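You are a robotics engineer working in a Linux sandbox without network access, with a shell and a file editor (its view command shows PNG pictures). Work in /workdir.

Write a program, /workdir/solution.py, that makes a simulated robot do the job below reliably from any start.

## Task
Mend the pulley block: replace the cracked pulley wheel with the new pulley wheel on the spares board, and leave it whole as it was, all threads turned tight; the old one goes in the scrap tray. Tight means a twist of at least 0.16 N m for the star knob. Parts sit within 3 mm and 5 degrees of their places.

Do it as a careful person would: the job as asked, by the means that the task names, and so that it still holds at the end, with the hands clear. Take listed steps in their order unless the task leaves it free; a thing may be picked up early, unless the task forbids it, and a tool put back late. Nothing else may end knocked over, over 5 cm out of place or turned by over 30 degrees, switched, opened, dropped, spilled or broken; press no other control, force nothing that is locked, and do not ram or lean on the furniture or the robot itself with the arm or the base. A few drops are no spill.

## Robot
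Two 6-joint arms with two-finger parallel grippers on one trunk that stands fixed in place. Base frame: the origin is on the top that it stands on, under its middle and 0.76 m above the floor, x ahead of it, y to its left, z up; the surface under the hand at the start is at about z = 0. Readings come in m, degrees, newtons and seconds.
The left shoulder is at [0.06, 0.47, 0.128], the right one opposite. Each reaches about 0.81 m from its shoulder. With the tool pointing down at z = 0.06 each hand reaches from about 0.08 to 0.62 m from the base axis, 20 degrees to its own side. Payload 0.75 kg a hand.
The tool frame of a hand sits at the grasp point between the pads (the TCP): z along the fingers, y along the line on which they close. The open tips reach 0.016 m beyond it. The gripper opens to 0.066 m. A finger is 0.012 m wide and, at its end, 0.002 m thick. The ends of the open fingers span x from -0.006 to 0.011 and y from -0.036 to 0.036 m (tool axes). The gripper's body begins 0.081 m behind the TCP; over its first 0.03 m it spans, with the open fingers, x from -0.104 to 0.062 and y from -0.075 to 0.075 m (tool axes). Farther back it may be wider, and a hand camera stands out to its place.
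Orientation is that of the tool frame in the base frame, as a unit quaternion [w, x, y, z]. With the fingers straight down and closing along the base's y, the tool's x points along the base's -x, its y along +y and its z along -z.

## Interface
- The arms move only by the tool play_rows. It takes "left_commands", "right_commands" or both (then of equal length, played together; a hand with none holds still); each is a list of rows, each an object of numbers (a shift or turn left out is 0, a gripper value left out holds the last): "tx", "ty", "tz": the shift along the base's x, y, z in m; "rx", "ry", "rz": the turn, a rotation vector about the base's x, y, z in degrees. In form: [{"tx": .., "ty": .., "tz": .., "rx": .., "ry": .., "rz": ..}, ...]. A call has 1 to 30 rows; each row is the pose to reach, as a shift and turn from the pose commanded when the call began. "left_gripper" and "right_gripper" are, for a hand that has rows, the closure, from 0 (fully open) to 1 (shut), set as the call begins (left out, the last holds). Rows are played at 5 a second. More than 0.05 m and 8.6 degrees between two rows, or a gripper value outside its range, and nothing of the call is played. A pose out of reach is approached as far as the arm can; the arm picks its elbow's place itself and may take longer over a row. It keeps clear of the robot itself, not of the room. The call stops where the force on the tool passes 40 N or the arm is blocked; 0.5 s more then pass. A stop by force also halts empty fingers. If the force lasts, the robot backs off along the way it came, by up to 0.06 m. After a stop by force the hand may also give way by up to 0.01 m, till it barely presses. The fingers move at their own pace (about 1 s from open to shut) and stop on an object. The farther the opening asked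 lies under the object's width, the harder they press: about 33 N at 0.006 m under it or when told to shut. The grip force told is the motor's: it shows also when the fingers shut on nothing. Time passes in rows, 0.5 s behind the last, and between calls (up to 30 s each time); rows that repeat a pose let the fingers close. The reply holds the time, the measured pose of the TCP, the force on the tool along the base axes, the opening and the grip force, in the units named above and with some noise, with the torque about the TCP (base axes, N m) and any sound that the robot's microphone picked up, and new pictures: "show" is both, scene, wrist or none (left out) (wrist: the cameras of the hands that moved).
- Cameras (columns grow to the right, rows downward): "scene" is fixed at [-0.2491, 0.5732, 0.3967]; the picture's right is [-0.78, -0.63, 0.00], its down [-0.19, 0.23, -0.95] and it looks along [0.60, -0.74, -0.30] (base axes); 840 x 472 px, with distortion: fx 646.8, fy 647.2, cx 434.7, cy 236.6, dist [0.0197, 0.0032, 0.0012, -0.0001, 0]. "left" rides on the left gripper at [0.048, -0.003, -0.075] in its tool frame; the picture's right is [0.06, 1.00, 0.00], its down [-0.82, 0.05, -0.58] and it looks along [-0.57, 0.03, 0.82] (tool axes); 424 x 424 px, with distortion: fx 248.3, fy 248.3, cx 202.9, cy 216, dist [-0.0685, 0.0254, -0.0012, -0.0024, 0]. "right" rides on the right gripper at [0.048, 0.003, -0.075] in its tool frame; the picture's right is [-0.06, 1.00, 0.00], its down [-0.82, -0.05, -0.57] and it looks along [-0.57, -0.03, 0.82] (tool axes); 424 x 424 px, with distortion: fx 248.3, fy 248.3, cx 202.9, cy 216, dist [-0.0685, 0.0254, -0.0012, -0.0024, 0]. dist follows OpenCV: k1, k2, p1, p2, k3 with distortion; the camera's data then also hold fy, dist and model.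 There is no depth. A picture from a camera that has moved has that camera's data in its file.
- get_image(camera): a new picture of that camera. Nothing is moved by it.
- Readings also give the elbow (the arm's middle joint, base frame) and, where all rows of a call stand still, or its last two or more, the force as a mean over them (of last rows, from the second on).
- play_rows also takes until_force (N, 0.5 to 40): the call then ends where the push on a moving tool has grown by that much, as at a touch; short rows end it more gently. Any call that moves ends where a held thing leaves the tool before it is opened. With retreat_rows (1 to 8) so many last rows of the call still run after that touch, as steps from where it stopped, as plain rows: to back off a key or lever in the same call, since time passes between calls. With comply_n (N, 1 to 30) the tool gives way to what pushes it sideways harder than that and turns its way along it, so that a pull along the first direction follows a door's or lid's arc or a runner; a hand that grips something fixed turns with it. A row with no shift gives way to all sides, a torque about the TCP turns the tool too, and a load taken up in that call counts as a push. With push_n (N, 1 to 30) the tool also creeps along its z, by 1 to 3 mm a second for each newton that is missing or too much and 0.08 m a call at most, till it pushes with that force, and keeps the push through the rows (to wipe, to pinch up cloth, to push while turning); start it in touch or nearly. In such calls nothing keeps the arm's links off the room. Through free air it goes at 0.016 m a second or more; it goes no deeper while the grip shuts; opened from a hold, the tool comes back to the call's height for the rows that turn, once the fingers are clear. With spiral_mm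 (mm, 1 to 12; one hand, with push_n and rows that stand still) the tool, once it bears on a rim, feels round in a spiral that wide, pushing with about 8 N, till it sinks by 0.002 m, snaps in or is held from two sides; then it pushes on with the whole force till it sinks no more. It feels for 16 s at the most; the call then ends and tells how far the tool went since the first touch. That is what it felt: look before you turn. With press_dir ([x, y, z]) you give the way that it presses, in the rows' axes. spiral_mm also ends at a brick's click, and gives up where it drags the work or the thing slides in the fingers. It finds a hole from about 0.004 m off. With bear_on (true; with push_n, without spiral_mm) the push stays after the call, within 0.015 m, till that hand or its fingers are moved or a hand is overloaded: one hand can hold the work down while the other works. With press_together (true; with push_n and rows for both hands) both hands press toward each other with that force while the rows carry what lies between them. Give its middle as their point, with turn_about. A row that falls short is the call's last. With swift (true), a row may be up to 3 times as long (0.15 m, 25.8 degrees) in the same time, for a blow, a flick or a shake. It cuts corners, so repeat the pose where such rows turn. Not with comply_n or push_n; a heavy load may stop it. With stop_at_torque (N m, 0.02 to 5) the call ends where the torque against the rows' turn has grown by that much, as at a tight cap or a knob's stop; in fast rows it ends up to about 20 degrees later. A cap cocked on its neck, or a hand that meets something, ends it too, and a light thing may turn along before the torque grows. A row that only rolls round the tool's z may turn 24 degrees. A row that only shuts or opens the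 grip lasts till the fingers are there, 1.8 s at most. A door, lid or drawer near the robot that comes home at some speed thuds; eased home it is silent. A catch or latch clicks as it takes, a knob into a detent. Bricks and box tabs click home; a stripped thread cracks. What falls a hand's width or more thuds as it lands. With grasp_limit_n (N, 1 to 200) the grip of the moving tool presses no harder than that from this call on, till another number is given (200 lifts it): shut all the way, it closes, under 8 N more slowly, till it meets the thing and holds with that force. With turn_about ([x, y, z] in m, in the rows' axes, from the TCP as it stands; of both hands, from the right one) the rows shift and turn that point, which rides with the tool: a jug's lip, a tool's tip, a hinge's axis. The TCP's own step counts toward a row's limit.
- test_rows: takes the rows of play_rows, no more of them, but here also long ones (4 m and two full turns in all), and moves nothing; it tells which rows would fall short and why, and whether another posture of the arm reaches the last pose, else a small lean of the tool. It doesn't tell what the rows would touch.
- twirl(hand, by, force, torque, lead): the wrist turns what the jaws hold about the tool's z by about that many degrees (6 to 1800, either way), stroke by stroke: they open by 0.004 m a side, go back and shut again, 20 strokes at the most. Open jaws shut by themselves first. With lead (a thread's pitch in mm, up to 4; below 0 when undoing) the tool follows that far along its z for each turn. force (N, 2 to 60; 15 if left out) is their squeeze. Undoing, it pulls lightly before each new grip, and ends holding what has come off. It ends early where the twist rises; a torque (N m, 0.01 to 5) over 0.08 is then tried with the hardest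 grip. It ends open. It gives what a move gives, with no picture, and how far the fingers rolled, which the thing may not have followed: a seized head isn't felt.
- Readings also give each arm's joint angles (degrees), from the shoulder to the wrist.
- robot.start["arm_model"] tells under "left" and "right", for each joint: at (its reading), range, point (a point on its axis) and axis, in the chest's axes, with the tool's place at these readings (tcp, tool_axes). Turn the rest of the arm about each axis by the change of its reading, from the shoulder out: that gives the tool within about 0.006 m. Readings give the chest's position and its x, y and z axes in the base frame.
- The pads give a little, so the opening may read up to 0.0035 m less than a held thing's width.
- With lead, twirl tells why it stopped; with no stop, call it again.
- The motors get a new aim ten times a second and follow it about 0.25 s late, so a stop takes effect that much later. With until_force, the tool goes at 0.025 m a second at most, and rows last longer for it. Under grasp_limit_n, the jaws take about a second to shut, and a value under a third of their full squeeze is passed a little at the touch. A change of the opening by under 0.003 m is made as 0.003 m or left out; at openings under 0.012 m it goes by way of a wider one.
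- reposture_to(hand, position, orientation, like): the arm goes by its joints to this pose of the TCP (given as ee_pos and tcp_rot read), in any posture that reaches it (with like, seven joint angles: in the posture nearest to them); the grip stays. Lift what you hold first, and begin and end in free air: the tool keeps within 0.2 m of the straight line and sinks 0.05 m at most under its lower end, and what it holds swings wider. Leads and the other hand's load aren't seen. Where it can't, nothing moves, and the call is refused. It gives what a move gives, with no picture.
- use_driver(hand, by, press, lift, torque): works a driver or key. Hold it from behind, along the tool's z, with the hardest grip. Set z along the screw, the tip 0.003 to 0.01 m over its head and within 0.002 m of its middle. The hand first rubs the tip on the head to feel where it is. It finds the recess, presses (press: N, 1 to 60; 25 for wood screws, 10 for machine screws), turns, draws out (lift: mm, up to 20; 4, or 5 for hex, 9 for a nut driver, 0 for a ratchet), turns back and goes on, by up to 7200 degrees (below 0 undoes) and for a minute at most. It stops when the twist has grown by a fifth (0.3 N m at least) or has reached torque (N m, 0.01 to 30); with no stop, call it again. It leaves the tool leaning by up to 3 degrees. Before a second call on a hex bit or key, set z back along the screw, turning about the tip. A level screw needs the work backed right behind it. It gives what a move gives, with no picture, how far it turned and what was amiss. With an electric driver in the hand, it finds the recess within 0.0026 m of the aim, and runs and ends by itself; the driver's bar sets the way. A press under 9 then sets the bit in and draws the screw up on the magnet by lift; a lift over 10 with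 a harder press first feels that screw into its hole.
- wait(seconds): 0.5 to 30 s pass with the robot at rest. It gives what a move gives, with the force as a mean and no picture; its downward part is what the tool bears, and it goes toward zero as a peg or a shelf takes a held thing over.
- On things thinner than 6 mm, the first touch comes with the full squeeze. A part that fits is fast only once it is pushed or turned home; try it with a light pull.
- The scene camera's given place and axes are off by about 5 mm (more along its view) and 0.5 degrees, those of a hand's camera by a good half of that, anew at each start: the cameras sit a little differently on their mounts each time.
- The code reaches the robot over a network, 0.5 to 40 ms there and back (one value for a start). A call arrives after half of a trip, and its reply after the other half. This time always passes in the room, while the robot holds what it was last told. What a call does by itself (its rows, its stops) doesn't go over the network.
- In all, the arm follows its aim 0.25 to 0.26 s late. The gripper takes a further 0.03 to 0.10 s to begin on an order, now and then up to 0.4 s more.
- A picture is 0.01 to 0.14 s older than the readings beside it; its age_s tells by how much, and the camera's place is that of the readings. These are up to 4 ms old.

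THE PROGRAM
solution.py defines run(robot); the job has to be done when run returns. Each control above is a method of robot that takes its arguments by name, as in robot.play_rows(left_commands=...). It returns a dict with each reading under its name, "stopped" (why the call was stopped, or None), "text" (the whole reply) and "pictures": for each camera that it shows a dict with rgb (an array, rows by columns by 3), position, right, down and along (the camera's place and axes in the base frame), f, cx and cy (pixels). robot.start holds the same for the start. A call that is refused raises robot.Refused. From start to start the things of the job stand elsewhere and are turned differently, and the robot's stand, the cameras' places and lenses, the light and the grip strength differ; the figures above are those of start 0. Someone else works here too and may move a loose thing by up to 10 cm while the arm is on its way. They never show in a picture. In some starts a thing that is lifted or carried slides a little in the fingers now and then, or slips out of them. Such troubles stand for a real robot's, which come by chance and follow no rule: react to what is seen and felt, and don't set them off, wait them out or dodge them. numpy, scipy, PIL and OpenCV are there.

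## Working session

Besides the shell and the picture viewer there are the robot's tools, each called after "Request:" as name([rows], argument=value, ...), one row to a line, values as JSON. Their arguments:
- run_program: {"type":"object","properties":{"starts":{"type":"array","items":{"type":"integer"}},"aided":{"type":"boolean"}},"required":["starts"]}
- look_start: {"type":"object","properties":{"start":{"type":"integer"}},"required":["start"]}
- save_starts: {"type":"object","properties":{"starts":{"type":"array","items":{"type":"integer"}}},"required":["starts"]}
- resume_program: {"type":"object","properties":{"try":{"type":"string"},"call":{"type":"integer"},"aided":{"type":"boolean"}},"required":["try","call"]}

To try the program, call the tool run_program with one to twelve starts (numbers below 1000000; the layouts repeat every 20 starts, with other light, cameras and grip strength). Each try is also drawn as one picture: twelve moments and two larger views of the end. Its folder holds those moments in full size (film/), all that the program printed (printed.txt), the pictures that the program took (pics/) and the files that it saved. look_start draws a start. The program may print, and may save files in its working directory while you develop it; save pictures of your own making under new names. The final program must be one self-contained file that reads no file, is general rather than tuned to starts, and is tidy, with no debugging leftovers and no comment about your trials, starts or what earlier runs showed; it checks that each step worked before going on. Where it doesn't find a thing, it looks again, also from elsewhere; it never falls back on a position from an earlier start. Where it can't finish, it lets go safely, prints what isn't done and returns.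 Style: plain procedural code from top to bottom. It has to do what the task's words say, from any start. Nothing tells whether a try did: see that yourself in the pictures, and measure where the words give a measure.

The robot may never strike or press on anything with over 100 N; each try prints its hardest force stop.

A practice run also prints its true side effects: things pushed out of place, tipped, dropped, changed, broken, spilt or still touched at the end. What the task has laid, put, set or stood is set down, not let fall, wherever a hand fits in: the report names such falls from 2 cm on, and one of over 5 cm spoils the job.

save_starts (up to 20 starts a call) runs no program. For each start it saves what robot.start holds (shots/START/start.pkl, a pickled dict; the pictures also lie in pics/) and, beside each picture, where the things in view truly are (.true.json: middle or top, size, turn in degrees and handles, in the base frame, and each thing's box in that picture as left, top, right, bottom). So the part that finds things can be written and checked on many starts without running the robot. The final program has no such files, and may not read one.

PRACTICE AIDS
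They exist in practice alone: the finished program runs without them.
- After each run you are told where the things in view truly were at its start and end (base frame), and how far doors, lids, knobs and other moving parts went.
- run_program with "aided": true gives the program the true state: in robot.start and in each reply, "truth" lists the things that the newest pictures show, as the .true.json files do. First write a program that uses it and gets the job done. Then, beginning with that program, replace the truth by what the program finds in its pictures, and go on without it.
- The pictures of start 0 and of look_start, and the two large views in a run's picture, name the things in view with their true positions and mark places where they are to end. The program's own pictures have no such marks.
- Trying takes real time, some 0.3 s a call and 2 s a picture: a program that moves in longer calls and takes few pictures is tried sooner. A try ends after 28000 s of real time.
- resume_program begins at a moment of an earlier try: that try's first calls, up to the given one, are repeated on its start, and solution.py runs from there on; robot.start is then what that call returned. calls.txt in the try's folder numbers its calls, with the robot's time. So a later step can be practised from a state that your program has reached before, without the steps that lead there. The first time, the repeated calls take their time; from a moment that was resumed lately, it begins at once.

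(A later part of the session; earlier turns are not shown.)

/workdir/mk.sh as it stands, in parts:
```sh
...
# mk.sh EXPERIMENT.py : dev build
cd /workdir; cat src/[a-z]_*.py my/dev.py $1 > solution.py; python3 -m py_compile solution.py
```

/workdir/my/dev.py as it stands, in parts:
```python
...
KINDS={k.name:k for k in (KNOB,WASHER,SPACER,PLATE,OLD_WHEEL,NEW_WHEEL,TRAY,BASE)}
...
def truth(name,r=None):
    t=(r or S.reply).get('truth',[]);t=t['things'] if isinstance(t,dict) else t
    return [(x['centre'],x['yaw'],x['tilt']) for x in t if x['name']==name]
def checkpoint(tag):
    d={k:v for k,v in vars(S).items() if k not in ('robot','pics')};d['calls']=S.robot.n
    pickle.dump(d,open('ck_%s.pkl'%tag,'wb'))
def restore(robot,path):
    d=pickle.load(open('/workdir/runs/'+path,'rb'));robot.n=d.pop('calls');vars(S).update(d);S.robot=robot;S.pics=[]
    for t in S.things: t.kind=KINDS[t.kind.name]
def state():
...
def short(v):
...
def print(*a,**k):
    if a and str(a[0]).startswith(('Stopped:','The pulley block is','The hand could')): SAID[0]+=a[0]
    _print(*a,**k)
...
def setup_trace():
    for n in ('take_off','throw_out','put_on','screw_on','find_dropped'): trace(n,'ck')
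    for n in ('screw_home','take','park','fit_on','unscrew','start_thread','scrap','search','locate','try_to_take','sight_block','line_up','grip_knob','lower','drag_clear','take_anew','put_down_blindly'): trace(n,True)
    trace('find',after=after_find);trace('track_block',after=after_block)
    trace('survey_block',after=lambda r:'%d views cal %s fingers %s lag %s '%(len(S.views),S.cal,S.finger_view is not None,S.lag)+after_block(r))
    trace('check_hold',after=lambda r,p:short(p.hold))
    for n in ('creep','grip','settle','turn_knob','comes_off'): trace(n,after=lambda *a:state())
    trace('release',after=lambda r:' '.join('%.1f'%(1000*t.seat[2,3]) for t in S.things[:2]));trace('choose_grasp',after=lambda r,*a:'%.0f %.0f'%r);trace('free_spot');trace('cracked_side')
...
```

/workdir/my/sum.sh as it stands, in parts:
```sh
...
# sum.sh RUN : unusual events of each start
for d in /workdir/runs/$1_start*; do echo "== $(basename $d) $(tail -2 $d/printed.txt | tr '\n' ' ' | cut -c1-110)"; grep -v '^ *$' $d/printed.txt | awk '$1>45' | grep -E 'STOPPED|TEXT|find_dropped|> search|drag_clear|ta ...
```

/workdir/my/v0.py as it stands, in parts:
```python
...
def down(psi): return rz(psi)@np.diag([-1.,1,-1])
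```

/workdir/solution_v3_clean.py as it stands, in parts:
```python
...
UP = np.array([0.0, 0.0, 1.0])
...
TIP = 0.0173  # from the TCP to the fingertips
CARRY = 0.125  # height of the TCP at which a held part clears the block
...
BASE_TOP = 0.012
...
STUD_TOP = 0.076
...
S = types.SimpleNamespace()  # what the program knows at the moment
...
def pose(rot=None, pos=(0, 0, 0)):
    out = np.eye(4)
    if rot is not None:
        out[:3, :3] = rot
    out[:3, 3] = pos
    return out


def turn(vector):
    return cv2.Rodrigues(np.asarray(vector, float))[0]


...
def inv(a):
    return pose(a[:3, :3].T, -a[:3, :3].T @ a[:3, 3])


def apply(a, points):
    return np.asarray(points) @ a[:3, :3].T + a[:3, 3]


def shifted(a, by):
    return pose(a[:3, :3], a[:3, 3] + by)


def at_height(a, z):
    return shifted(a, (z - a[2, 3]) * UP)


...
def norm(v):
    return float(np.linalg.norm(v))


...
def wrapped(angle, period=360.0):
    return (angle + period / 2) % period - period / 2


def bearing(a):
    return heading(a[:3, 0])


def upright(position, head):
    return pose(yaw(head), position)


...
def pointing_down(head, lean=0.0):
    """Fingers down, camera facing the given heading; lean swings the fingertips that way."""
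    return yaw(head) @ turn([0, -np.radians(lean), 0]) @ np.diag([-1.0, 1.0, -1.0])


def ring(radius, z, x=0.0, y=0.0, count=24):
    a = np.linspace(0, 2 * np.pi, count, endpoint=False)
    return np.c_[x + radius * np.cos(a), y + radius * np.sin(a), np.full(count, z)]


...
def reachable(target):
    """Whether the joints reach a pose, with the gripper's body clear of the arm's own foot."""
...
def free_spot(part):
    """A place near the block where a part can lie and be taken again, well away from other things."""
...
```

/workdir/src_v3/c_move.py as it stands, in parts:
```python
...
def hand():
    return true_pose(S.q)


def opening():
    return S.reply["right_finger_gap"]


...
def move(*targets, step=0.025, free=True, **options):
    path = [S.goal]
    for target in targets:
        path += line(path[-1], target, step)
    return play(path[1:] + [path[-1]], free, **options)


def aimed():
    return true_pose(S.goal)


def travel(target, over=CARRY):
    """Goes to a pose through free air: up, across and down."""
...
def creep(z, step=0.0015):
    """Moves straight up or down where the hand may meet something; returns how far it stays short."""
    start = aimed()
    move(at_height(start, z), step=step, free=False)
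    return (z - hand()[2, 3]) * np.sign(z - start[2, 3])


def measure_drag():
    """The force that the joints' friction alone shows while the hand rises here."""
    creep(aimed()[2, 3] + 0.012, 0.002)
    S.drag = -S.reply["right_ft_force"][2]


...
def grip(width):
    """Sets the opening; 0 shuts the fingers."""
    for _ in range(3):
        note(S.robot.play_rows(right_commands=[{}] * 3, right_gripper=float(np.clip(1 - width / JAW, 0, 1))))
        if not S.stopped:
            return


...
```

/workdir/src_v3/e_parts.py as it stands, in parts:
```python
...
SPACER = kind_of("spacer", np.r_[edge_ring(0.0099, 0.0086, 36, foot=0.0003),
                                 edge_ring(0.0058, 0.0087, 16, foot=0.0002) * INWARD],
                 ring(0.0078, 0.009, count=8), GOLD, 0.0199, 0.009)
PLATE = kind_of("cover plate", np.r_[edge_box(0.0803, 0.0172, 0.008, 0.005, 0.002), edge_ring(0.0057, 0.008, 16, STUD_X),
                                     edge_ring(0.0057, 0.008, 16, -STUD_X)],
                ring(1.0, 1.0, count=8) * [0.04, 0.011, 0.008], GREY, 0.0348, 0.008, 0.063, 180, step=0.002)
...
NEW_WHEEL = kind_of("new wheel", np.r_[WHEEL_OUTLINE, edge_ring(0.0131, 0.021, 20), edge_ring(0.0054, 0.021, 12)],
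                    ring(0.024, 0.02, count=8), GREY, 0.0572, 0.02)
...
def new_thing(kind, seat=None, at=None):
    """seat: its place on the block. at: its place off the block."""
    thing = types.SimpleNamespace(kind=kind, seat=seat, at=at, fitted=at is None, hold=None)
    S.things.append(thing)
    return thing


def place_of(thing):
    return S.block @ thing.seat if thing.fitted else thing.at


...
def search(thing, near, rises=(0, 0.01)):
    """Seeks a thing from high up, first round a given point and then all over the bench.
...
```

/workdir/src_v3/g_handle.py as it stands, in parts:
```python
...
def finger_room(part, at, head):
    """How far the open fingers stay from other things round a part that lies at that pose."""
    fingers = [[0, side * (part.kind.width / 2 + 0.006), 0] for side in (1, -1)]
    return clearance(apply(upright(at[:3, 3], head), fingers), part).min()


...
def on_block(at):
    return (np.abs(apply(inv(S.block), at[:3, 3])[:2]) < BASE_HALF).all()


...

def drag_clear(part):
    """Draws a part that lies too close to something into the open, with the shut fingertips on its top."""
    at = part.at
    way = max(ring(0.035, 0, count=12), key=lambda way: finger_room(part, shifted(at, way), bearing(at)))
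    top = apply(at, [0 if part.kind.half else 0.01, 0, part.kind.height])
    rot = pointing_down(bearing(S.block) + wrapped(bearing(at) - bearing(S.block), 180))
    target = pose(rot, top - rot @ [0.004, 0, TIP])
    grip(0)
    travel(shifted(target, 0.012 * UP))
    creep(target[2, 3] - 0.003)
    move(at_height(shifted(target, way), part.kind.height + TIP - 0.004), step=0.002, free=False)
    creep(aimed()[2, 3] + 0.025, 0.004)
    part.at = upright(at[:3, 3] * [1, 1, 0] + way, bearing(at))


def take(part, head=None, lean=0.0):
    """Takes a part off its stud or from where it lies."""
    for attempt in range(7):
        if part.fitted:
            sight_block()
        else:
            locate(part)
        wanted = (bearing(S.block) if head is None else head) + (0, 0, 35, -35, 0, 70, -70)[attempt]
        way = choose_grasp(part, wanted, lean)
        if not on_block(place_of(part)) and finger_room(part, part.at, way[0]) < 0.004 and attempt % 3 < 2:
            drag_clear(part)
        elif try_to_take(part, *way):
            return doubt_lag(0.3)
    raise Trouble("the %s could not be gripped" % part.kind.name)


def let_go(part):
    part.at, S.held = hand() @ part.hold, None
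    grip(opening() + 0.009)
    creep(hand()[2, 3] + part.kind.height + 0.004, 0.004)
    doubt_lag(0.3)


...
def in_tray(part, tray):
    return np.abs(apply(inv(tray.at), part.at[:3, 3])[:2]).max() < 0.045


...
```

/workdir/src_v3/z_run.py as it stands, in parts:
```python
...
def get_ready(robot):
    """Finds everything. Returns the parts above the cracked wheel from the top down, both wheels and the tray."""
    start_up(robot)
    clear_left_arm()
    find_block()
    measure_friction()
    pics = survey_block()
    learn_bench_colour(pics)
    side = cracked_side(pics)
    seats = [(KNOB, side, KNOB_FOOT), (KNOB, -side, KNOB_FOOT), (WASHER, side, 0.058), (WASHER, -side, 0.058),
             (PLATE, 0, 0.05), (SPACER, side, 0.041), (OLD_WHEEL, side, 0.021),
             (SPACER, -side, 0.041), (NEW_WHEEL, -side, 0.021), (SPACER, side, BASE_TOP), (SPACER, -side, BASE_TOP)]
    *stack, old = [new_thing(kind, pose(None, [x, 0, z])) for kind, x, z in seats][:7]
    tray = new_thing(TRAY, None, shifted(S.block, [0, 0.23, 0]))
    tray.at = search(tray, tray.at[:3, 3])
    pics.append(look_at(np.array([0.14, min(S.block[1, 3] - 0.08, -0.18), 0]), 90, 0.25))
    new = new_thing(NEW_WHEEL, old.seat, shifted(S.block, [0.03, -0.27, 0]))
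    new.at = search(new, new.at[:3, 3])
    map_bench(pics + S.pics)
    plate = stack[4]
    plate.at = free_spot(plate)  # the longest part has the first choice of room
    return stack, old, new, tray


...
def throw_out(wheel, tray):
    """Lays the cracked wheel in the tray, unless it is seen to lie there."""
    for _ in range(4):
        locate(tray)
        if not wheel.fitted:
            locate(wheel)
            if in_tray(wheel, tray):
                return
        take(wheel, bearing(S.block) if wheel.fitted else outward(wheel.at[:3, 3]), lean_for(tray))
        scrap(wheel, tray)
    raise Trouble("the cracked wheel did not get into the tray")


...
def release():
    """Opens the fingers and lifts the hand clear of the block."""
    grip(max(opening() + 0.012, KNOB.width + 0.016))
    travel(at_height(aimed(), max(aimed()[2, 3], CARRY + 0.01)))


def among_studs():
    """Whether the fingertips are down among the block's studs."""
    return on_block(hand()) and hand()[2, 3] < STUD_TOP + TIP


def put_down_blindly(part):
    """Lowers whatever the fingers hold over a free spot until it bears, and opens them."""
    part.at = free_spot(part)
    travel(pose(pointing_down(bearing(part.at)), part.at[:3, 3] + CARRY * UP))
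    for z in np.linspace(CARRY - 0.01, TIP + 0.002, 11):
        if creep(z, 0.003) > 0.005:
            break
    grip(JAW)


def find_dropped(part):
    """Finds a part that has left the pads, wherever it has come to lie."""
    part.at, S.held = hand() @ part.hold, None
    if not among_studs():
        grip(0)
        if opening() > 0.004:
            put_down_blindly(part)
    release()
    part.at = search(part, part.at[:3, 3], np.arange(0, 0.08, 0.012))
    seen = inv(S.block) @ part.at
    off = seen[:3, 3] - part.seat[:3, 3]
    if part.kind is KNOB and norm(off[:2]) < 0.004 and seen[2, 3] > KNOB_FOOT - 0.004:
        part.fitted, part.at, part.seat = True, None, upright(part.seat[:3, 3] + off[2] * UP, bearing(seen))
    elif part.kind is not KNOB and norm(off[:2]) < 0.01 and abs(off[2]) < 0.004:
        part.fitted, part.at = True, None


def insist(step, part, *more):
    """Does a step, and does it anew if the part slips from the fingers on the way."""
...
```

View /workdir/my/z.png

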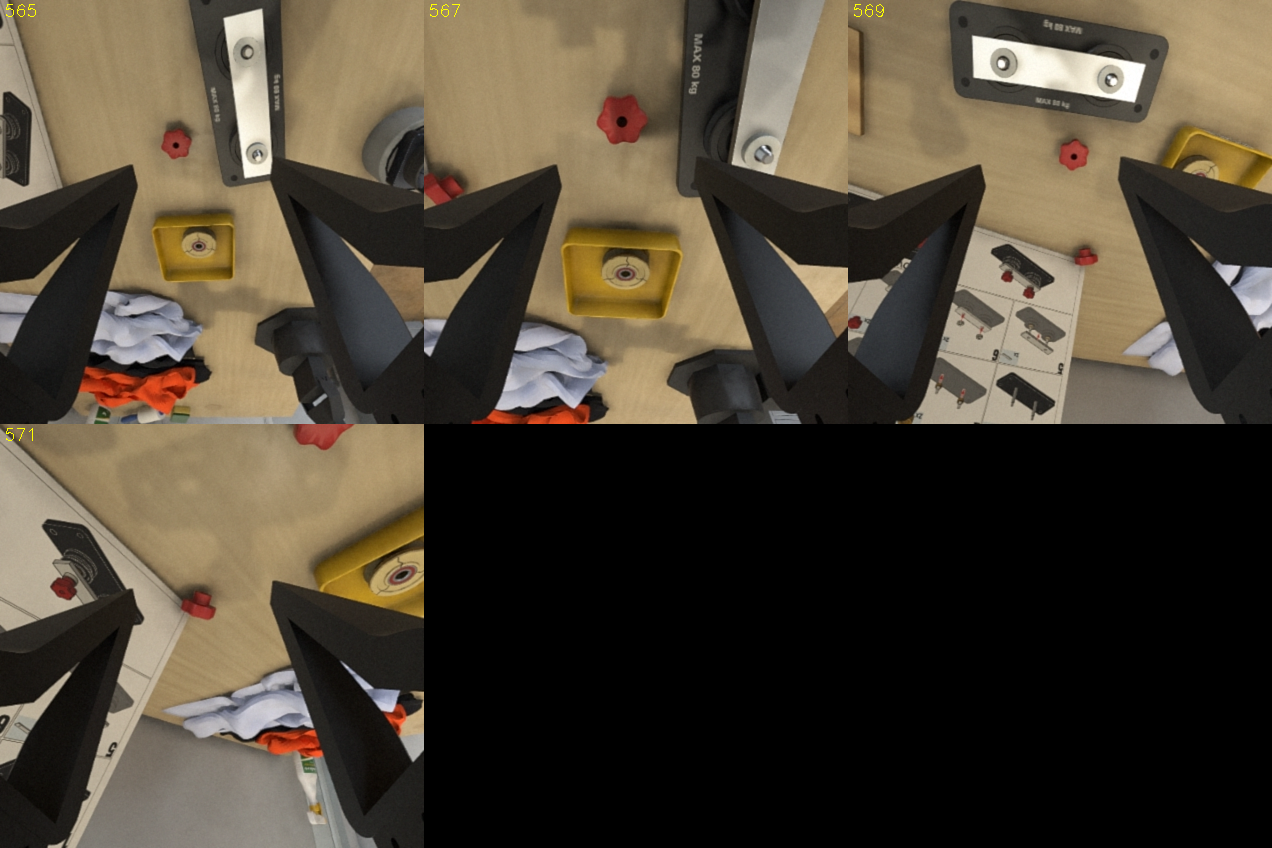

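```bash
cd /workdir && python3 - <<'F'
import re
def sub(f,a,b):
    s=open('src/'+f).read();assert s.count(a)==1,(f,a,s.count(a));open('src/'+f,'w').write(s.replace(a,b))
sub('c_move.py','''def measure_drag():''','''def feel_down(z):
    """Lowers the hand a centimetre at a time. Returns False if it meets something on the way."""
    start = aimed()[2, 3]
    return all(creep(stop, 0.003) < 0.005 for stop in np.linspace(start, z, int((start - z) / 0.01) + 2)[1:])


def measure_drag():''')
s=open('src/g_handle.py').read()
a=s.index('def drag_clear');b=s.index('def take(part')
s=s[:a]+'''def stroke(start, way, head, press=0.0):
    """Brings the shut fingertips down to a point, or that far beyond it, and draws them along a way."""
    rot = pointing_down(head)
    target = pose(rot, start - rot @ [0.004, 0, TIP])
    grip(0)
    travel(at_height(target, STUD_TOP + TIP + 0.01))
    if feel_down(target[2, 3]):
        creep(target[2, 3] - press)
        move(shifted(target, way - press * UP), step=0.002, free=False)
    creep(aimed()[2, 3] + 0.025, 0.004)


def sweep_base(side):
    """Pushes off whatever leans on one long side of the base, starting between the wheels."""
    stroke(apply(S.block, [0, 0, BASE_TOP + 0.002]), side * 0.06 * S.block[:3, 1], bearing(S.block))


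def leans_on_base(part):
    """Whether the plate has one long edge on the base and the other lower down."""
    x, y, z = apply(inv(S.block), part.at[:3, 3])
    return part.kind is PLATE and abs(part.at[2, 1]) > 0.2 and abs(x) < 0.08 and abs(y) < 0.07 and z < 0.03


def drag_clear(part):
    """Draws a part that lies too close to something into the open, with the fingertips on its top."""
    at = part.at
    way = max(ring(0.035, 0, count=12), key=lambda way: finger_room(part, shifted(at, way), bearing(at)))
    top = apply(at, [0 if part.kind.half else 0.01, 0, part.kind.height])
    stroke(top, way - at[2, 3] * UP, bearing(S.block) + wrapped(bearing(at) - bearing(S.block), 180), 0.004)
    part.at = upright(at[:3, 3] * [1, 1, 0] + way / 2, bearing(at))


'''+s[b:]
open('src/g_handle.py','w').write(s)
sub('g_handle.py','''        if not on_block(place_of(part)) and finger_room(part, part.at, way[0]) < 0.004 and attempt % 3 < 2:
            drag_clear(part)
''','''        if not part.fitted and leans_on_base(part) and attempt % 3 < 2:
            sweep_base(np.sign(apply(inv(S.block), part.at[:3, 3])[1]))
        elif not on_block(place_of(part)) and finger_room(part, part.at, way[0]) < 0.004 and attempt % 3 < 2:
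            drag_clear(part)
''')
sub('g_handle.py','''    part.at, S.held = hand() @ part.hold, None
    grip(opening() + 0.009)''','''    part.at, part.fell, S.held = hand() @ part.hold, False, None
    grip(opening() + 0.009)''')
sub('e_parts.py','fitted=at is None, hold=None)','fitted=at is None, hold=None, fell=False)')
sub('z_run.py','''unless it is seen to lie there."""''','''unless it has been laid there and is seen to lie there still."""''')
sub('z_run.py','if in_tray(wheel, tray):','if in_tray(wheel, tray) and not wheel.fell:')
sub('z_run.py','''    for z in np.linspace(CARRY - 0.01, TIP + 0.002, 11):
        if creep(z, 0.003) > 0.005:
            break
''','''    feel_down(TIP + 0.002)
''')
sub('z_run.py','''(SPACER, -side, 0.041), (NEW_WHEEL, -side, 0.021), (SPACER, side, BASE_TOP), (SPACER, -side, BASE_TOP)]''','''(SPACER, -side, 0.041), (NEW_WHEEL, -side, 0.021)]''')
s=open('src/z_run.py').read()
a=s.index('def find_dropped');b=s.index('    seen = inv(S.block) @ part.at')
s=s[:a]+'''def seek_dropped(part):
    """A part that shows nowhere may stand on edge beside the wheels, or may have slid back down its stud."""
    near, heights = part.at[:3, 3], np.arange(0, 0.08, 0.012)
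    try:
        return search(part, near, heights)
    except Trouble:
        if part.kind is PLATE:
            sweep_base(1)
            sweep_base(-1)
            return search(part, near, heights)
        if norm((near - apply(S.block, part.seat[:3, 3]))[:2]) < 0.015:
            return S.block @ part.seat
        raise


def find_dropped(part):
    """Finds a part that has left the pads, wherever it has come to lie."""
    part.at, part.fell, S.held = hand() @ part.hold, True, None
    if not among_studs():
        grip(0)
        if opening() > 0.004:
            put_down_blindly(part)
    release()
    part.at = seek_dropped(part)
'''+s[b:]
open('src/z_run.py','w').write(s)
s=open('my/dev.py').read()
s=s.replace("for t in S.things: t.kind=KINDS[t.kind.name]","for t in S.things: t.kind=KINDS[t.kind.name];t.fell=getattr(t,'fell',False)").replace("'drag_clear',","'drag_clear','sweep_base',")
open('my/dev.py','w').write(s)
F
sed -i 's/drag_clear|/drag_clear|sweep_base|/' my/sum.sh
cat > my/e23.py <<'F'
# drops one part over and over on its way between block and bench
import random
def true_of(part):
    t=truth(TRUE[part.kind.name])
    if not t: return None
    c=min(t,key=lambda x:norm(np.array(x[0])-part.at[:3,3]) if part.at is not None else 0)
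    return np.round(apply(inv(S.block),c[0])*1000),round(wrapped(c[1]-bearing(S.block),180)),c[2]
def experiment(robot):
    rng=random.Random(str(robot.start['left_ee_pos']))
    stack,old,new,tray=get_ready(robot)
    for p in stack[:4]: insist(take_off,p)
    part=stack[4]
    for k in range(7):
        insist(take,part)
        checkpoint('h%d'%S.robot.n)
        side=np.sign(apply(inv(S.block),free_spot(part)[:3,3])[1]) or 1
        y=side*rng.choice([rng.uniform(.002,.015),rng.uniform(.01,.04),rng.uniform(.02,.075)]);x=rng.uniform(-1,1)*(.002+abs(y)*.4)
        z=.088 if abs(y)<.015 else rng.uniform(.09,.11)
        target=upright(apply(S.block,[x,y,z]),bearing(S.block))@pose(turn([0,np.radians(rng.uniform(-8,8)),0]))@inv(part.hold)
        if not reachable(target): target=upright(apply(S.block,[x,y,z]),bearing(S.block)+180)@inv(part.hold)
        travel(target)
        S.held=None;grip(opening()+.008);S.held=part
        r=S.robot.play_rows(right_commands=[{}]*2,show='both');S.reply=r
        part.at=hand()@part.hold
        print('INJECTED',S.robot.n,'from',np.round(np.array([x,y,z])*1000),'->',true_of(part))
        find_dropped(part)
        print('FOUND',part.fitted,None if part.at is None else short(inv(S.block)@part.at))
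        insist(take_off,part)
        print('PARKED',S.robot.n,true_of(part))
F
./mk.sh my/e23.py
```

```text
(no output)
```

Request:
run_program(starts=[0,3,5,7,10,14], aided=true)

```text
start 0: the program ran to its end; ended at 1285 s after 588 calls; force stops 0; side effects: none; picture: runs/021_start0/film.png
truly, at the start (base frame, m): pulley bracket middle [0.221, -0.063, 0.038], turned -81.0 degrees; pulley wheel middle [0.212, -0.014, 0.031], turned -81.0 degrees; nylon washer middle [0.212, -0.014, 0.062], turned -81.0 degrees; pulley wheel middle [0.275, -0.379, 0.019], turned -87.0 degrees; nylon washer middle [0.229, -0.113, 0.062], turned -81.0 degrees; cover plate middle [0.221, -0.063, 0.054], turned -81.0 degrees; star knob middle [0.212, -0.014, 0.079], turned -81.0 degrees; star knob middle [0.229, -0.113, 0.079], turned -81.0 degrees; cracked pulley wheel middle [0.229, -0.113, 0.031], turned -81.0 degrees; scrap top [0.291, 0.169, 0.004], turned -89.0 degrees; scrap tray middle [0.291, 0.169, 0.016], turned -89.0 degrees; spares board middle [0.297, -0.343, 0.011], turned -96.0 degrees; pulley block leaflet middle [0.564, -0.145, 0.133], turned -96.0 degrees; table box left latch middle [0.337, -0.477, 0.119], turned to 148.0 degrees (shut 0.0, open 150.0); tee shirt middle [0.536, 0.41, 0.022], its own corners (two of the hem, then the upper outer ends) [[0.791, 0.296, 0.003], [0.791, 0.458, 0.009], [0.446, 0.505, 0.035], [0.435, 0.303, 0.046]], the middle of its top edge [0.315, 0.414, 0.008], 34% lying open
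truly, at the end (base frame, m): pulley bracket middle [0.217, -0.067, 0.038], turned -81.0 degrees; brass spacer middle [0.21, -0.018, 0.046], turned -81.0 degrees; pulley wheel middle [0.21, -0.018, 0.031], turned -81.0 degrees; nylon washer middle [0.083, -0.144, 0.004], turned -81.0 degrees; brass spacer middle [0.225, -0.117, 0.046], turned -81.0 degrees; pulley wheel middle [0.275, -0.379, 0.019], turned -87.0 degrees; nylon washer middle [0.322, -0.102, 0.004], turned -82.0 degrees; cover plate middle [0.127, -0.118, 0.004], turned -81.0 degrees; star knob middle [0.187, -0.234, 0.013], turned 8.0 degrees; star knob middle [0.312, -0.043, 0.013], turned 10.0 degrees; cracked pulley wheel middle [0.225, -0.117, 0.031], turned -81.0 degrees; scrap top [0.291, 0.169, 0.004], turned -89.0 degrees; spares board middle [0.297, -0.343, 0.011], turned -96.0 degrees; tee shirt middle [0.536, 0.41, 0.022], its own corners (two of the hem, then the upper outer ends) [[0.791, 0.296, 0.003], [0.791, 0.458, 0.009], [0.446, 0.505, 0.035], [0.435, 0.303, 0.046]], the middle of its top edge [0.315, 0.414, 0.008], 34% lying open; scrap tray middle [0.291, 0.169, 0.016], turned -89.0 degrees; shorts middle [0.539, 0.609, 0.01], its own corners (two of the hem, then the upper outer ends) [[0.277, 0.706, 0.002], [0.327, 0.475, 0.002], [0.792, 0.538, 0.014], [0.737, 0.736, 0.002]], the middle of its top edge [0.772, 0.619, 0.006], 49% lying open
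truly, parts that move: table box left latch turns from 0 (shut) to 150 (open) degrees: 148 at the start, 148 to 148 on the way, 148 at the end
                                                                                                                                                                                                                                                                                                                                                                                                                                                                                                                                                                                                                                                                                                                                                                                                                                                                                                                                                                                                                                                                                                                                                                                                                                                                                                                                                                                                                                                                                                                                                                                                                                                                                                                                                                                                                                                                                                                                                                                                                                                                                                                                                                                                                                                                                                                                                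                                                                                                                                                                                                               
done 
calls 588 real 875 sim 1285.3

start 3: the program ran to its end; ended at 1359 s after 611 calls; force stops 0; side effects: none; picture: runs/021_start3/film.png
truly, at the start (base frame, m): pulley bracket middle [0.181, -0.086, 0.038], turned -59.0 degrees; pulley wheel middle [0.155, -0.043, 0.031], turned -59.0 degrees; nylon washer middle [0.155, -0.043, 0.062], turned -59.0 degrees; pulley wheel middle [0.227, -0.423, 0.016], turned 87.0 degrees; nylon washer middle [0.207, -0.128, 0.062], turned -59.0 degrees; cover plate middle [0.181, -0.086, 0.054], turned -59.0 degrees; star knob middle [0.155, -0.043, 0.079], turned -59.0 degrees; star knob middle [0.207, -0.128, 0.079], turned -59.0 degrees; cracked pulley wheel middle [0.207, -0.128, 0.031], turned -59.0 degrees; pulley block leaflet middle [0.509, -0.087, 0.133], turned -97.0 degrees; scrap tray middle [0.196, 0.152, 0.016], turned -61.0 degrees; table box left latch middle [0.287, -0.527, 0.119], turned to 148.0 degrees (shut 0.0, open 150.0); spares board middle [0.301, -0.429, 0.011], turned -109.0 degrees; tee shirt middle [0.486, 0.36, 0.022], its own corners (two of the hem, then the upper outer ends) [[0.741, 0.246, 0.003], [0.74, 0.409, 0.009], [0.396, 0.455, 0.035], [0.385, 0.253, 0.046]], the middle of its top edge [0.265, 0.364, 0.008], 34% lying open
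truly, at the end (base frame, m): 
truly, parts that move: table box left latch turns from 0 (shut) to 150 (open) degrees: 148 at the start, 148 to 148 on the way, 148 at the end
                                                                                                                                                                                                                                                                                                                                                                                                                                                                                                                                                                                                                                                                                                                                                                                                                                                                                                                                                                                                                                                                                                                                                                                                                                                                                                                                                                                                                                                                                                                                                                                                                                                                                                                                                                                                                                                                                                                                                                                                                                                                                                                                                                                                                                                                                                            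                                                                                                                                                                                                                                                   
done 
calls 611 real 928 sim 1359.2

start 5: the program ran to its end; ended at 1444 s after 654 calls; force stops 0; side effects: none; picture: runs/021_start5/film.png
truly, at the start (base frame, m): pulley bracket middle [0.311, -0.174, 0.038], turned -104.0 degrees; pulley wheel middle [0.323, -0.125, 0.031], turned -104.0 degrees; nylon washer middle [0.323, -0.125, 0.062], turned -104.0 degrees; pulley wheel middle [0.376, -0.47, 0.019], turned 84.0 degrees; nylon washer middle [0.299, -0.222, 0.062], turned -104.0 degrees; cover plate middle [0.311, -0.174, 0.054], turned -104.0 degrees; star knob middle [0.323, -0.125, 0.079], turned -104.0 degrees; star knob middle [0.299, -0.222, 0.079], turned -104.0 degrees; cracked pulley wheel middle [0.299, -0.222, 0.031], turned -104.0 degrees; scrap top [0.284, 0.083, 0.004], turned -88.0 degrees; scrap tray middle [0.284, 0.083, 0.016], turned -88.0 degrees; table box left latch middle [0.337, -0.577, 0.119], turned to 148.0 degrees (shut 0.0, open 150.0); spares board middle [0.312, -0.437, 0.011], turned -83.0 degrees; pulley block leaflet middle [0.565, -0.066, 0.133], turned -94.0 degrees; storage box middle [0.34, -0.75, 0.08], turned -89.0 degrees; tee shirt middle [0.536, 0.31, 0.022], its own corners (two of the hem, then the upper outer ends) [[0.791, 0.196, 0.003], [0.79, 0.359, 0.009], [0.446, 0.405, 0.035], [0.435, 0.203, 0.046]], the middle of its top edge [0.315, 0.314, 0.008], 34% lying open
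truly, at the end (base frame, m): pulley bracket middle [0.307, -0.176, 0.038], turned -105.0 degrees; brass spacer middle [0.319, -0.127, 0.046], turned -104.0 degrees; pulley wheel middle [0.319, -0.127, 0.031], turned -105.0 degrees; nylon washer middle [0.147, -0.207, 0.004], turned -106.0 degrees; brass spacer middle [0.294, -0.224, 0.046], turned -115.0 degrees; pulley wheel middle [0.376, -0.47, 0.019], turned 84.0 degrees; nylon washer middle [0.186, -0.077, 0.004], turned -104.0 degrees; cover plate middle [0.194, -0.235, 0.004], turned -105.0 degrees; star knob middle [0.157, -0.141, 0.013], turned -15.0 degrees; star knob middle [0.249, 0.004, 0.018], turned 38.0 degrees; cracked pulley wheel middle [0.295, -0.224, 0.031], turned -104.0 degrees; scrap top [0.284, 0.086, 0.004], turned -88.0 degrees; spares board middle [0.312, -0.437, 0.011], turned -83.0 degrees; table box left latch middle [0.337, -0.577, 0.119], turned to 148.0 degrees (shut 0.0, open 150.0); shorts middle [0.539, 0.509, 0.01], its own corners (two of the hem, then the upper outer ends) [[0.277, 0.606, 0.002], [0.327, 0.375, 0.002], [0.792, 0.438, 0.014], [0.737, 0.636, 0.002]], the middle of its top edge [0.772, 0.52, 0.006], 49% lying open; tee shirt middle [0.536, 0.31, 0.022], its own corners (two of the hem, then the upper outer ends) [[0.791, 0.196, 0.003], [0.79, 0.359, 0.009], [0.446, 0.405, 0.035], [0.435, 0.203, 0.046]], the middle of its top edge [0.315, 0.314, 0.008], 34% lying open
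truly, parts that move: table box left latch turns from 0 (shut) to 150 (open) degrees: 148 at the start, 148 to 148 on the way, 148 at the end
                                                                                                                                                                                                                                                                                                                                                                                                                                                                                                                                                                                                                                                                                                                                                                                                                                                                                                                                                                                                                                                                                                                                                                                                                                                                                                                                                                                                                                                                                                                                                                                                                                                                                                                                                                                                                                                                                                                                                                                                                                                                                                                                                                                                                                                                                                                                                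                                                                                                                                                                                                               
done 
calls 654 real 999 sim 1443.6

start 7: the program ran to its end; ended at 1415 s after 642 calls; force stops 0; side effects: none; picture: runs/021_start7/film.png
truly, at the start (base frame, m): pulley bracket middle [0.253, -0.234, 0.038], turned -109.0 degrees; brass spacer middle [0.27, -0.187, 0.046], turned -109.0 degrees; pulley wheel middle [0.27, -0.187, 0.031], turned -109.0 degrees; nylon washer middle [0.27, -0.187, 0.062], turned -109.0 degrees; brass spacer middle [0.237, -0.281, 0.046], turned -109.0 degrees; pulley wheel middle [0.289, -0.507, 0.017], turned 156.0 degrees; nylon washer middle [0.237, -0.281, 0.062], turned -109.0 degrees; cover plate middle [0.253, -0.234, 0.054], turned -109.0 degrees; star knob middle [0.27, -0.187, 0.079], turned -109.0 degrees; star knob middle [0.237, -0.281, 0.079], turned -109.0 degrees; cracked pulley wheel middle [0.237, -0.281, 0.031], turned -109.0 degrees; table box left latch middle [0.337, -0.577, 0.119], turned to 148.0 degrees (shut 0.0, open 150.0); spares board middle [0.296, -0.436, 0.011], turned -91.0 degrees; shorts middle [0.539, 0.509, 0.01], its own corners (two of the hem, then the upper outer ends) [[0.277, 0.606, 0.002], [0.327, 0.375, 0.002], [0.792, 0.438, 0.014], [0.737, 0.636, 0.002]], the middle of its top edge [0.772, 0.52, 0.006], 49% lying open; sports vest middle [0.52, 0.607, 0.037], its own corners (two of the hem, then the upper outer ends) [[0.314, 0.647, 0.002], [0.743, 0.584, 0.009], [0.613, 0.615, 0.041], [0.388, 0.648, 0.04]], the middle of its top edge [0.496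, 0.621, 0.072], 30% lying open; tee shirt middle [0.536, 0.31, 0.022], its own corners (two of the hem, then the upper outer ends) [[0.791, 0.196, 0.003], [0.79, 0.359, 0.009], [0.446, 0.405, 0.035], [0.435, 0.203, 0.046]], the middle of its top edge [0.315, 0.314, 0.008], 34% lying open
truly, at the end (base frame, m): 
truly, parts that move: table box left latch turns from 0 (shut) to 150 (open) degrees: 148 at the start, 148 to 148 on the way, 148 at the end
                                                                                                                                                                                                                                                                                                                                                                                                                                                                                                                                                                                                                                                                                                                                                                                                                                                                                                                                                                                                                                                                                                                                                                                                                                                                                                                                                                                                                                                                                                                                                                                                                                                                                                                                                                                                                                                                                                                                                                                                          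                                                                                                                                                                                                                                                                                                                                                                                                                                                                                                                                                     
done 
calls 642 real 964 sim 1415.0

start 10: the program ran to its end; ended at 1278 s after 578 calls; force stops 0; side effects: none; picture: runs/021_start10/film.png
truly, at the start (base frame, m): pulley bracket middle [0.313, -0.142, 0.038], turned -85.0 degrees; pulley wheel middle [0.309, -0.092, 0.031], turned -85.0 degrees; nylon washer middle [0.309, -0.092, 0.062], turned -85.0 degrees; pulley wheel middle [0.303, -0.434, 0.019], turned -35.0 degrees; nylon washer middle [0.317, -0.192, 0.062], turned -85.0 degrees; cover plate middle [0.313, -0.142, 0.054], turned -85.0 degrees; star knob middle [0.309, -0.092, 0.079], turned -85.0 degrees; star knob middle [0.317, -0.192, 0.079], turned -85.0 degrees; cracked pulley wheel middle [0.317, -0.192, 0.031], turned -85.0 degrees; scrap top [0.318, 0.128, 0.004], turned -121.0 degrees; table box left latch middle [0.337, -0.527, 0.119], turned to 148.0 degrees (shut 0.0, open 150.0); spares board middle [0.307, -0.382, 0.011], turned -108.0 degrees; pulley block leaflet middle [0.571, -0.239, 0.133], turned -100.0 degrees; tee shirt middle [0.536, 0.36, 0.022], its own corners (two of the hem, then the upper outer ends) [[0.791, 0.246, 0.003], [0.791, 0.408, 0.009], [0.446, 0.455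, 0.035], [0.435, 0.253, 0.046]], the middle of its top edge [0.315, 0.364, 0.008], 34% lying open; shorts middle [0.539, 0.559, 0.01], its own corners (two of the hem, then the upper outer ends) [[0.277, 0.656, 0.002], [0.327, 0.425, 0.002], [0.792, 0.488, 0.014], [0.737, 0.686, 0.002]], the middle of its top edge [0.772, 0.569, 0.006], 49% lying open; sports vest middle [0.52, 0.657, 0.037], its own corners (two of the hem, then the upper outer ends) [[0.314, 0.697, 0.002], [0.743, 0.634, 0.009], [0.614, 0.665, 0.041], [0.388, 0.698, 0.04]], the middle of its top edge [0.496, 0.671, 0.072], 30% lying open
truly, at the end (base frame, m): pulley bracket middle [0.306, -0.146, 0.038], turned -85.0 degrees; brass spacer middle [0.302, -0.096, 0.046], turned -85.0 degrees; pulley wheel middle [0.302, -0.096, 0.031], turned -85.0 degrees; nylon washer middle [0.159, -0.122, 0.004], turned -86.0 degrees; brass spacer middle [0.311, -0.196, 0.046], turned -86.0 degrees; pulley wheel middle [0.303, -0.434, 0.019], turned -35.0 degrees; nylon washer middle [0.172, -0.206, 0.004], turned -85.0 degrees; cover plate middle [0.171, -0.007, 0.004], turned -85.0 degrees; star knob middle [0.236, 0.006, 0.013], turned 4.0 degrees; star knob middle [0.211, -0.265, 0.013], turned 80.0 degrees; cracked pulley wheel middle [0.311, -0.196, 0.031], turned -85.0 degrees; scrap top [0.318, 0.128, 0.004], turned -121.0 degrees; scrap tray middle [0.318, 0.128, 0.016], turned -121.0 degrees; tee shirt middle [0.536, 0.36, 0.022], its own corners (two of the hem, then the upper outer ends) [[0.791, 0.246, 0.003], [0.791, 0.408, 0.009], [0.446, 0.455, 0.035], [0.435, 0.253, 0.046]], the middle of its top edge [0.315, 0.364, 0.008], 34% lying open; shorts middle [0.539, 0.559, 0.01], its own corners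 (two of the hem, then the upper outer ends) [[0.277, 0.656, 0.002], [0.327, 0.425, 0.002], [0.792, 0.488, 0.014], [0.737, 0.686, 0.002]], the middle of its top edge [0.772, 0.569, 0.006], 49% lying open; sports vest middle [0.52, 0.657, 0.037], its own corners (two of the hem, then the upper outer ends) [[0.314, 0.697, 0.002], [0.743, 0.634, 0.009], [0.614, 0.665, 0.041], [0.388, 0.698, 0.04]], the middle of its top edge [0.496, 0.671, 0.072], 30% lying open
truly, parts that move: table box left latch turns from 0 (shut) to 150 (open) degrees: 148 at the start, 148 to 148 on the way, 148 at the end
                                                                                                                                                                                                                                                                                                                                                                                                                                                                                                                                                                                                                                                                                                                                                                                                                                                                                                                                                                                                                                                                                                                                                                                                                                                                                                                                                                                                                                                                                                                                                                                                                                                                                                                                                                                                                                                                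                                                                                                                                                                                                                                                                                                                                                                                                                                                                                                                                                                                                                                                                                               
done 
calls 578 real 874 sim 1277.6

start 14: the program ran to its end; ended at 1386 s after 606 calls; force stops 0; side effects: none; picture: runs/021_start14/film.png
truly, at the start (base frame, m): pulley bracket middle [0.312, -0.175, 0.038], turned -114.0 degrees; brass spacer middle [0.332, -0.13, 0.046], turned -114.0 degrees; pulley wheel middle [0.332, -0.13, 0.031], turned -114.0 degrees; nylon washer middle [0.332, -0.13, 0.062], turned -114.0 degrees; brass spacer middle [0.292, -0.221, 0.046], turned -114.0 degrees; pulley wheel middle [0.238, -0.46, 0.017], turned -104.0 degrees; nylon washer middle [0.292, -0.221, 0.062], turned -114.0 degrees; cover plate middle [0.312, -0.175, 0.054], turned -114.0 degrees; star knob middle [0.332, -0.13, 0.079], turned -114.0 degrees; star knob middle [0.292, -0.221, 0.079], turned -114.0 degrees; cracked pulley wheel middle [0.292, -0.221, 0.031], turned -114.0 degrees; scrap top [0.243, 0.148, 0.004], turned -81.0 degrees; shorts middle [0.489, 0.559, 0.01], its own corners (two of the hem, then the upper outer ends) [[0.227, 0.656, 0.002], [0.277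, 0.425, 0.002], [0.742, 0.488, 0.014], [0.687, 0.686, 0.002]], the middle of its top edge [0.722, 0.569, 0.006], 49% lying open; tee shirt middle [0.486, 0.36, 0.022], its own corners (two of the hem, then the upper outer ends) [[0.741, 0.246, 0.003], [0.741, 0.408, 0.009], [0.396, 0.455, 0.035], [0.385, 0.253, 0.046]], the middle of its top edge [0.265, 0.364, 0.008], 34% lying open; sports vest middle [0.47, 0.657, 0.037], its own corners (two of the hem, then the upper outer ends) [[0.264, 0.697, 0.002], [0.693, 0.634, 0.009], [0.564, 0.665, 0.041], [0.338, 0.698, 0.04]], the middle of its top edge [0.446, 0.671, 0.072], 30% lying open; table box left latch middle [0.287, -0.527, 0.119], turned to 148.0 degrees (shut 0.0, open 150.0)
truly, at the end (base frame, m): pulley bracket middle [0.305, -0.178, 0.038], turned -113.0 degrees; brass spacer middle [0.325, -0.133, 0.046], turned -118.0 degrees; pulley wheel middle [0.325, -0.133, 0.031], turned -117.0 degrees; nylon washer middle [0.201, -0.054, 0.004], turned -113.0 degrees; brass spacer middle [0.285, -0.224, 0.046], turned -113.0 degrees; pulley wheel middle [0.238, -0.46, 0.017], turned -104.0 degrees; nylon washer middle [0.18, -0.1, 0.004], turned -113.0 degrees; cover plate middle [0.264, -0.041, 0.004], turned -113.0 degrees; star knob middle [0.145, -0.171, 0.013], turned -24.0 degrees; star knob middle [0.164, -0.233, 0.013], turned -19.0 degrees; cracked pulley wheel middle [0.285, -0.224, 0.031], turned -113.0 degrees; scrap top [0.243, 0.148, 0.004], turned -81.0 degrees; shorts middle [0.489, 0.559, 0.01], its own corners (two of the hem, then the upper outer ends) [[0.227, 0.656, 0.002], [0.277, 0.425, 0.002], [0.742, 0.488, 0.014], [0.687, 0.686, 0.002]], the middle of its top edge [0.722, 0.569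, 0.006], 49% lying open; tee shirt middle [0.486, 0.36, 0.022], its own corners (two of the hem, then the upper outer ends) [[0.741, 0.246, 0.003], [0.741, 0.408, 0.009], [0.396, 0.455, 0.035], [0.385, 0.253, 0.046]], the middle of its top edge [0.265, 0.364, 0.008], 34% lying open; sports vest middle [0.47, 0.657, 0.037], its own corners (two of the hem, then the upper outer ends) [[0.264, 0.697, 0.002], [0.693, 0.634, 0.009], [0.564, 0.665, 0.041], [0.338, 0.698, 0.04]], the middle of its top edge [0.446, 0.671, 0.072], 30% lying open; scrap tray middle [0.243, 0.148, 0.016], turned -81.0 degrees
truly, parts that move: table box left latch turns from 0 (shut) to 150 (open) degrees: 148 at the start, 148 to 148 on the way, 148 at the end
                                                                                                                                                                                                                                                                                                                                                                                                                                                                                                                                                                                                                                                                                                                                                                                                                                                                                                                                                                                                                                                                                                                                                                                                                                                                                                                                                                                                                                                                                                                                                                                                                                                                                                                 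                                                                                                                                                                                                                                                                                                                                                                                                                                                                                                                                                                                                                                                                                                                                                                                                                                              
done 
calls 606 real 958 sim 1386.3
```

```bash
cd /workdir; for d in runs/021_start*; do echo == $d; grep -E 'INJECTED|FOUND|sweep_base|drag_clear|STOPPED|blindly|try_to_take\(cover.*' $d/printed.txt | awk '/INJECTED/{s=1;printf "\n"} s{printf "%s | ",$0}' | sed 's/array//g; s/  */ /g; s/> try_to_take(cover plate, /T(/g; s/INJECTED//; s/(cover plate)//g' | cut -c1-230; echo; done
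```

```text
== runs/021_start0

 256 from [ -6. 22. 106.] -> (([-8., 68., 4.]), 4, 0) | FOUND False <[-7.8 69.4 -0.1] y-176 t0.0> | 265 > drag_clear | 280 T(102.3, 0) | 299 T(98.68, 0) | 
 313 from [-27. 65. 99.] -> (([-27., 63., 4.]), 0, 0) | FOUND False <[-27.2 64.1 -0.1] y180 t0.1> | 322 > drag_clear | 337 T(98.91, 0) | 360 T(98.89, 0) | 
 375 from [-3. 73. 97.] -> (([-2., 71., 4.]), 0, 0) | FOUND False <[-2.8 72.5 -0.2] y-180 t0.0> | 384 T(98.98, 0) | 396 T(99, 0) | 418 T(98.96, 0) | 
 430 from [-2. 7. 88.] -> (([-3., 84., 4.]), -4, 0) | FOUND False <[-4. 85.6 -0.3] y176 t0.0> | 439 T(95.1, 0) | 462 T(99.21, 0) | 
 475 from [ -5. 21. 106.] -> (([-3., 82., 4.]), -1, 180) | FOUND False <[-4.1 84.2 -0.2] y179 t0.0> | 484 T(97.65, 0) | 504 T(98.99, 0) | 
 518 from [ 5. 8. 88.] -> (([ 2., 73., 4.]), 2, 180) | FOUND False <[ 1.5 75.4 -0.2] y-178 t0.0> | 527 T(100.5, 0) | 547 T(99, 0) | 
 560 from [-6. 11. 88.] -> (([-3., 73., 4.]), 0, 180) | FOUND False <[-3.8 74.6 -0.2] y180 t0.0> | 569 T(98.5, 0) | 

== runs/021_start10

 253 from [ 1. 10. 88.] -> (([24., 99., 4.]), 10, 0) | FOUND False <[13.3 88.8 0.1] y-172 t0.2> | 262 T(101, 0) | 282 T(93.04, 0) | 
 298 from [-5. 31. 94.] -> (([ 9., 78., 4.]), 7, 180) | FOUND False <[-3. 69.1 -0.1] y-175 t0.1> | 307 > drag_clear | 322 T(98.85, 0) | 344 T(92.89, 0) | 
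 360 from [ 6. 38. 102.] -> (([ 14., 100., 4.]), 3, 0) | FOUND False <[ 3.8 91. 0. ] y-179 t0.2> | 369 T(93.92, 0) | 388 T(92.86, 0) | 
 404 from [ 2. 13. 88.] -> (([ 9., 109., 4.]), 7, 0) | FOUND False <[-2.1 99.8 -0. ] y-175 t0.1> | 413 T(97.84, 0) | 433 T(92.9, 0) | 
 447 from [ 4. 6. 88.] -> (([14., 97., 4.]), 0, 0) | FOUND False <[ 2.5 88. -0.1] y-2 t0.1> | 456 T(91.37, 0) | 477 T(93.21, 0) | 
 491 from [-3. 10. 88.] -> (([10., 86., 4.]), 4, 0) | FOUND False <[-0.3 78. -0. ] y-178 t0.1> | 500 T(94.76, 0) | 519 T(93.05, 0) | 
 534 from [ -4. 54. 103.] -> (([10., 72., 4.]), 2, 0) | FOUND False <[-2.3 64. 0. ] y-180 t0.1> | 543 > drag_clear | 558 T(90.71, 0) | 

== runs/021_start14

 263 from [-0. 11. 88.] -> (([ -1., 107., 4.]), 1, 0) | FOUND False <[ 3.1 99.4 -0.3] y1 t0.1> | 272 T(66.95, 0) | 294 T(66.21, 0) | 
 308 from [ -0. 20. 109.] -> (([ 2., 90., 4.]), 8, 180) | FOUND False <[ 6.4 81.9 -0.3] y7 t0.1> | 317 T(73.54, 0) | 337 T(66.36, 0) | 
 353 from [ 10. 24. 103.] -> (([-3., 77., 4.]), 0, 180) | FOUND False <[ 1. 69.3 -0.5] y-1 t0.1> | 362 > drag_clear | 377 T(63.83, 0) | 400 T(66.47, 0) | 
 414 from [-3. 13. 88.] -> (([-7., 82., 4.]), 0, 180) | FOUND False <[-3.3 74.1 -0.3] y-1 t0.0> | 423 T(65.23, 0) | 443 T(66.06, 0) | 
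 458 from [ 0. 19. 98.] -> (([-4., 77., 4.]), 5, 0) | FOUND False <[-0.7 68.8 -0.4] y5 t0.1> | 467 > drag_clear | 482 T(69.17, 0) | 503 T(66.19, 0) | 
 518 from [ 0. 27. 102.] -> (([ 1., 83., 4.]), -7, 180) | FOUND False <[ 4.6 75.1 -0.3] y-8 t0.0> | 527 T(58.54, 0) | 548 T(66.46, 0) | 
 562 from [-6. 18. 92.] -> (([-5., 76., 4.]), -2, 0) | FOUND False <[-1.3 67.7 -0.3] y-3 t0.0> | 571 > drag_clear | 586 T(62.72, 0) | 

== runs/021_start3

 265 from [ 10. 22. 105.] -> (([ 1., 77., 4.]), 2, 180) | FOUND False <[ 5.6 82. -0.4] y-177 t0.0> | 274 T(123.5, 0) | 294 T(120.5, 0) | 
 307 from [-19. 58. 91.] -> (([-26., 57., 10.]), -1, 159) | FOUND False <[-21.4 59.9 4.9] y180 t20.9> | 316 > sweep_base(1) | 332 > drag_clear | 347 T(120, 0) | 369 T(120.7, 0) | 
 382 from [ -0. 27. 103.] -> (([ 5., 84., 4.]), -14, 0) | FOUND False <[ 9.7 89.2 -0.4] y167 t0.0> | 391 T(107.6, 0) | 411 T(120.6, 0) | 
 423 from [-2. 5. 88.] -> (([ -2., 104., 4.]), -12, 0) | FOUND False <[ 2.6 108.4 -0.2] y169 t0.1> | 432 T(109.7, 0) | 454 T(120.7, 0) | 
 466 from [ 2. 12. 88.] -> (([-4., 82., 4.]), 4, 0) | FOUND False <[ 0.3 85.6 -0.3] y-175 t0.0> | 475 T(125.5, 0) | 497 T(120.8, 0) | 
 511 from [ -2. 74. 104.] -> (([-7., 69., 4.]), -1, 0) | FOUND False <[-2.9 72.9 -0.2] y180 t0.0> | 520 T(-59.44, 0) | 534 T(120.5, 0) | 554 T(120.7, 0) | 
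 566 from [-1. 15. 88.] -> (([-1., 63., 4.]), 0, 180) | FOUND False <[ 3.1 66.7 -0.3] y-179 t0.0> | 575 > drag_clear | 590 T(300.9, 0) | 

== runs/021_start5

 258 from [ 31. 75. 103.] -> (([34., 82., 11.]), -15, 11) | FOUND False <[30.6 73.6 0.2] y-15 t0.1> | 267 T(59.63, 0) | 288 T(74.09, 0) | 
 301 from [ 5. 19. 99.] -> (([10., 64., 11.]), 0, 27) | FOUND False <[ 7.8 53.8 6. ] y0 t24.5> | 310 > sweep_base(1) | 326 > drag_clear | 341 T(74.65, 0) | 360 T(74.83, 0) | 370 T(74.04, 0) | 
 382 from [-2. 10. 88.] -> (([-1., 96., 4.]), -3, 0) | FOUND False <[-3.3 86.4 0. ] y-3 t0.0> | 391 T(71.17, 0) | 411 T(74.58, 0) | 
 424 from [-11. 37. 105.] -> (([-12., 80., 4.]), 7, 180) | FOUND False <[-15.3 71.4 0. ] y6 t0.0> | 433 > drag_clear | 448 T(81.23, 0) | 467 T(74.5, 0) | 
 483 from [ 2. 30. 103.] -> (([ 3., 79., 4.]), 1, 0) | FOUND False <[ 0.5 69.6 0.1] y1 t0.1> | 492 > drag_clear | 507 T(75.71, 0) | 527 T(74.64, 0) | 
 540 from [ 6. 53. 107.] -> (([ 7., 63., 12.]), 0, 30) | FOUND False <[ 4.4 51.1 6.6] y0 t27.9> | 549 > sweep_base(1) | 565 > drag_clear | 580 T(74.16, 0) | 600 T(74.84, 0) | 
 613 from [ 3. 71. 98.] -> (([ 4., 78., 4.]), 1, 0) | FOUND False <[ 1.6 70.1 0.1] y1 t0.1> | 622 > drag_clear | 637 T(75.33, 0) | 

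== runs/021_start7

 246 from [ 28. 72. 100.] -> (([28., 74., 4.]), 0, 0) | FOUND False <[28.6 71.8 -0.8] y-0 t0.1> | 255 > drag_clear | 270 T(70.07, 0) | 290 T(70.68, 0) | 
 302 from [-2. 12. 88.] -> (([-4., 87., 4.]), 2, 0) | FOUND False <[-2.8 85.2 -0.8] y2 t0.2> | 311 T(72.33, 0) | 330 T(71.04, 0) | 
 343 from [10. 28. 93.] -> (([ 9., 68., 4.]), 0, 180) | FOUND False <[10.3 66.8 -0.7] y-1 t0.1> | 352 > drag_clear | 367 > drag_clear | 382 T(68.37, 0) | 401 T(71.02, 0) | 
 414 from [ -3. 38. 101.] -> (([-6., 77., 4.]), -3, 0) | FOUND False <[-5.6 73.7 -0.8] y-4 t0.1> | 423 T(66.63, 0) | 442 T(70.8, 0) | 
 454 from [-12. 39. 94.] -> (([-13., 76., 4.]), -7, 180) | FOUND False <[-11.4 74.5 -0.7] y-8 t0.1> | 463 T(62.43, 0) | 483 T(70.7, 0) | 
 495 from [-1. 21. 96.] -> (([-2., 64., 11.]), -4, 163) | FOUND False <[-0.4 61.3 3.2] y-5 t17.1> | 508 > sweep_base(1) | 524 > sweep_base(1) | 540 T(68.57, 0) | 551 > drag_clear | 566 T(67.87, 0) | 585 T(70.58, 0) | 
 598 from [-17. 71. 108.] -> (([-18., 73., 4.]), 0, 180) | FOUND False <[-17.7 71. -0.7] y-0 t0.1> | 607 > drag_clear | 622 T(70.29, 0) | 
```

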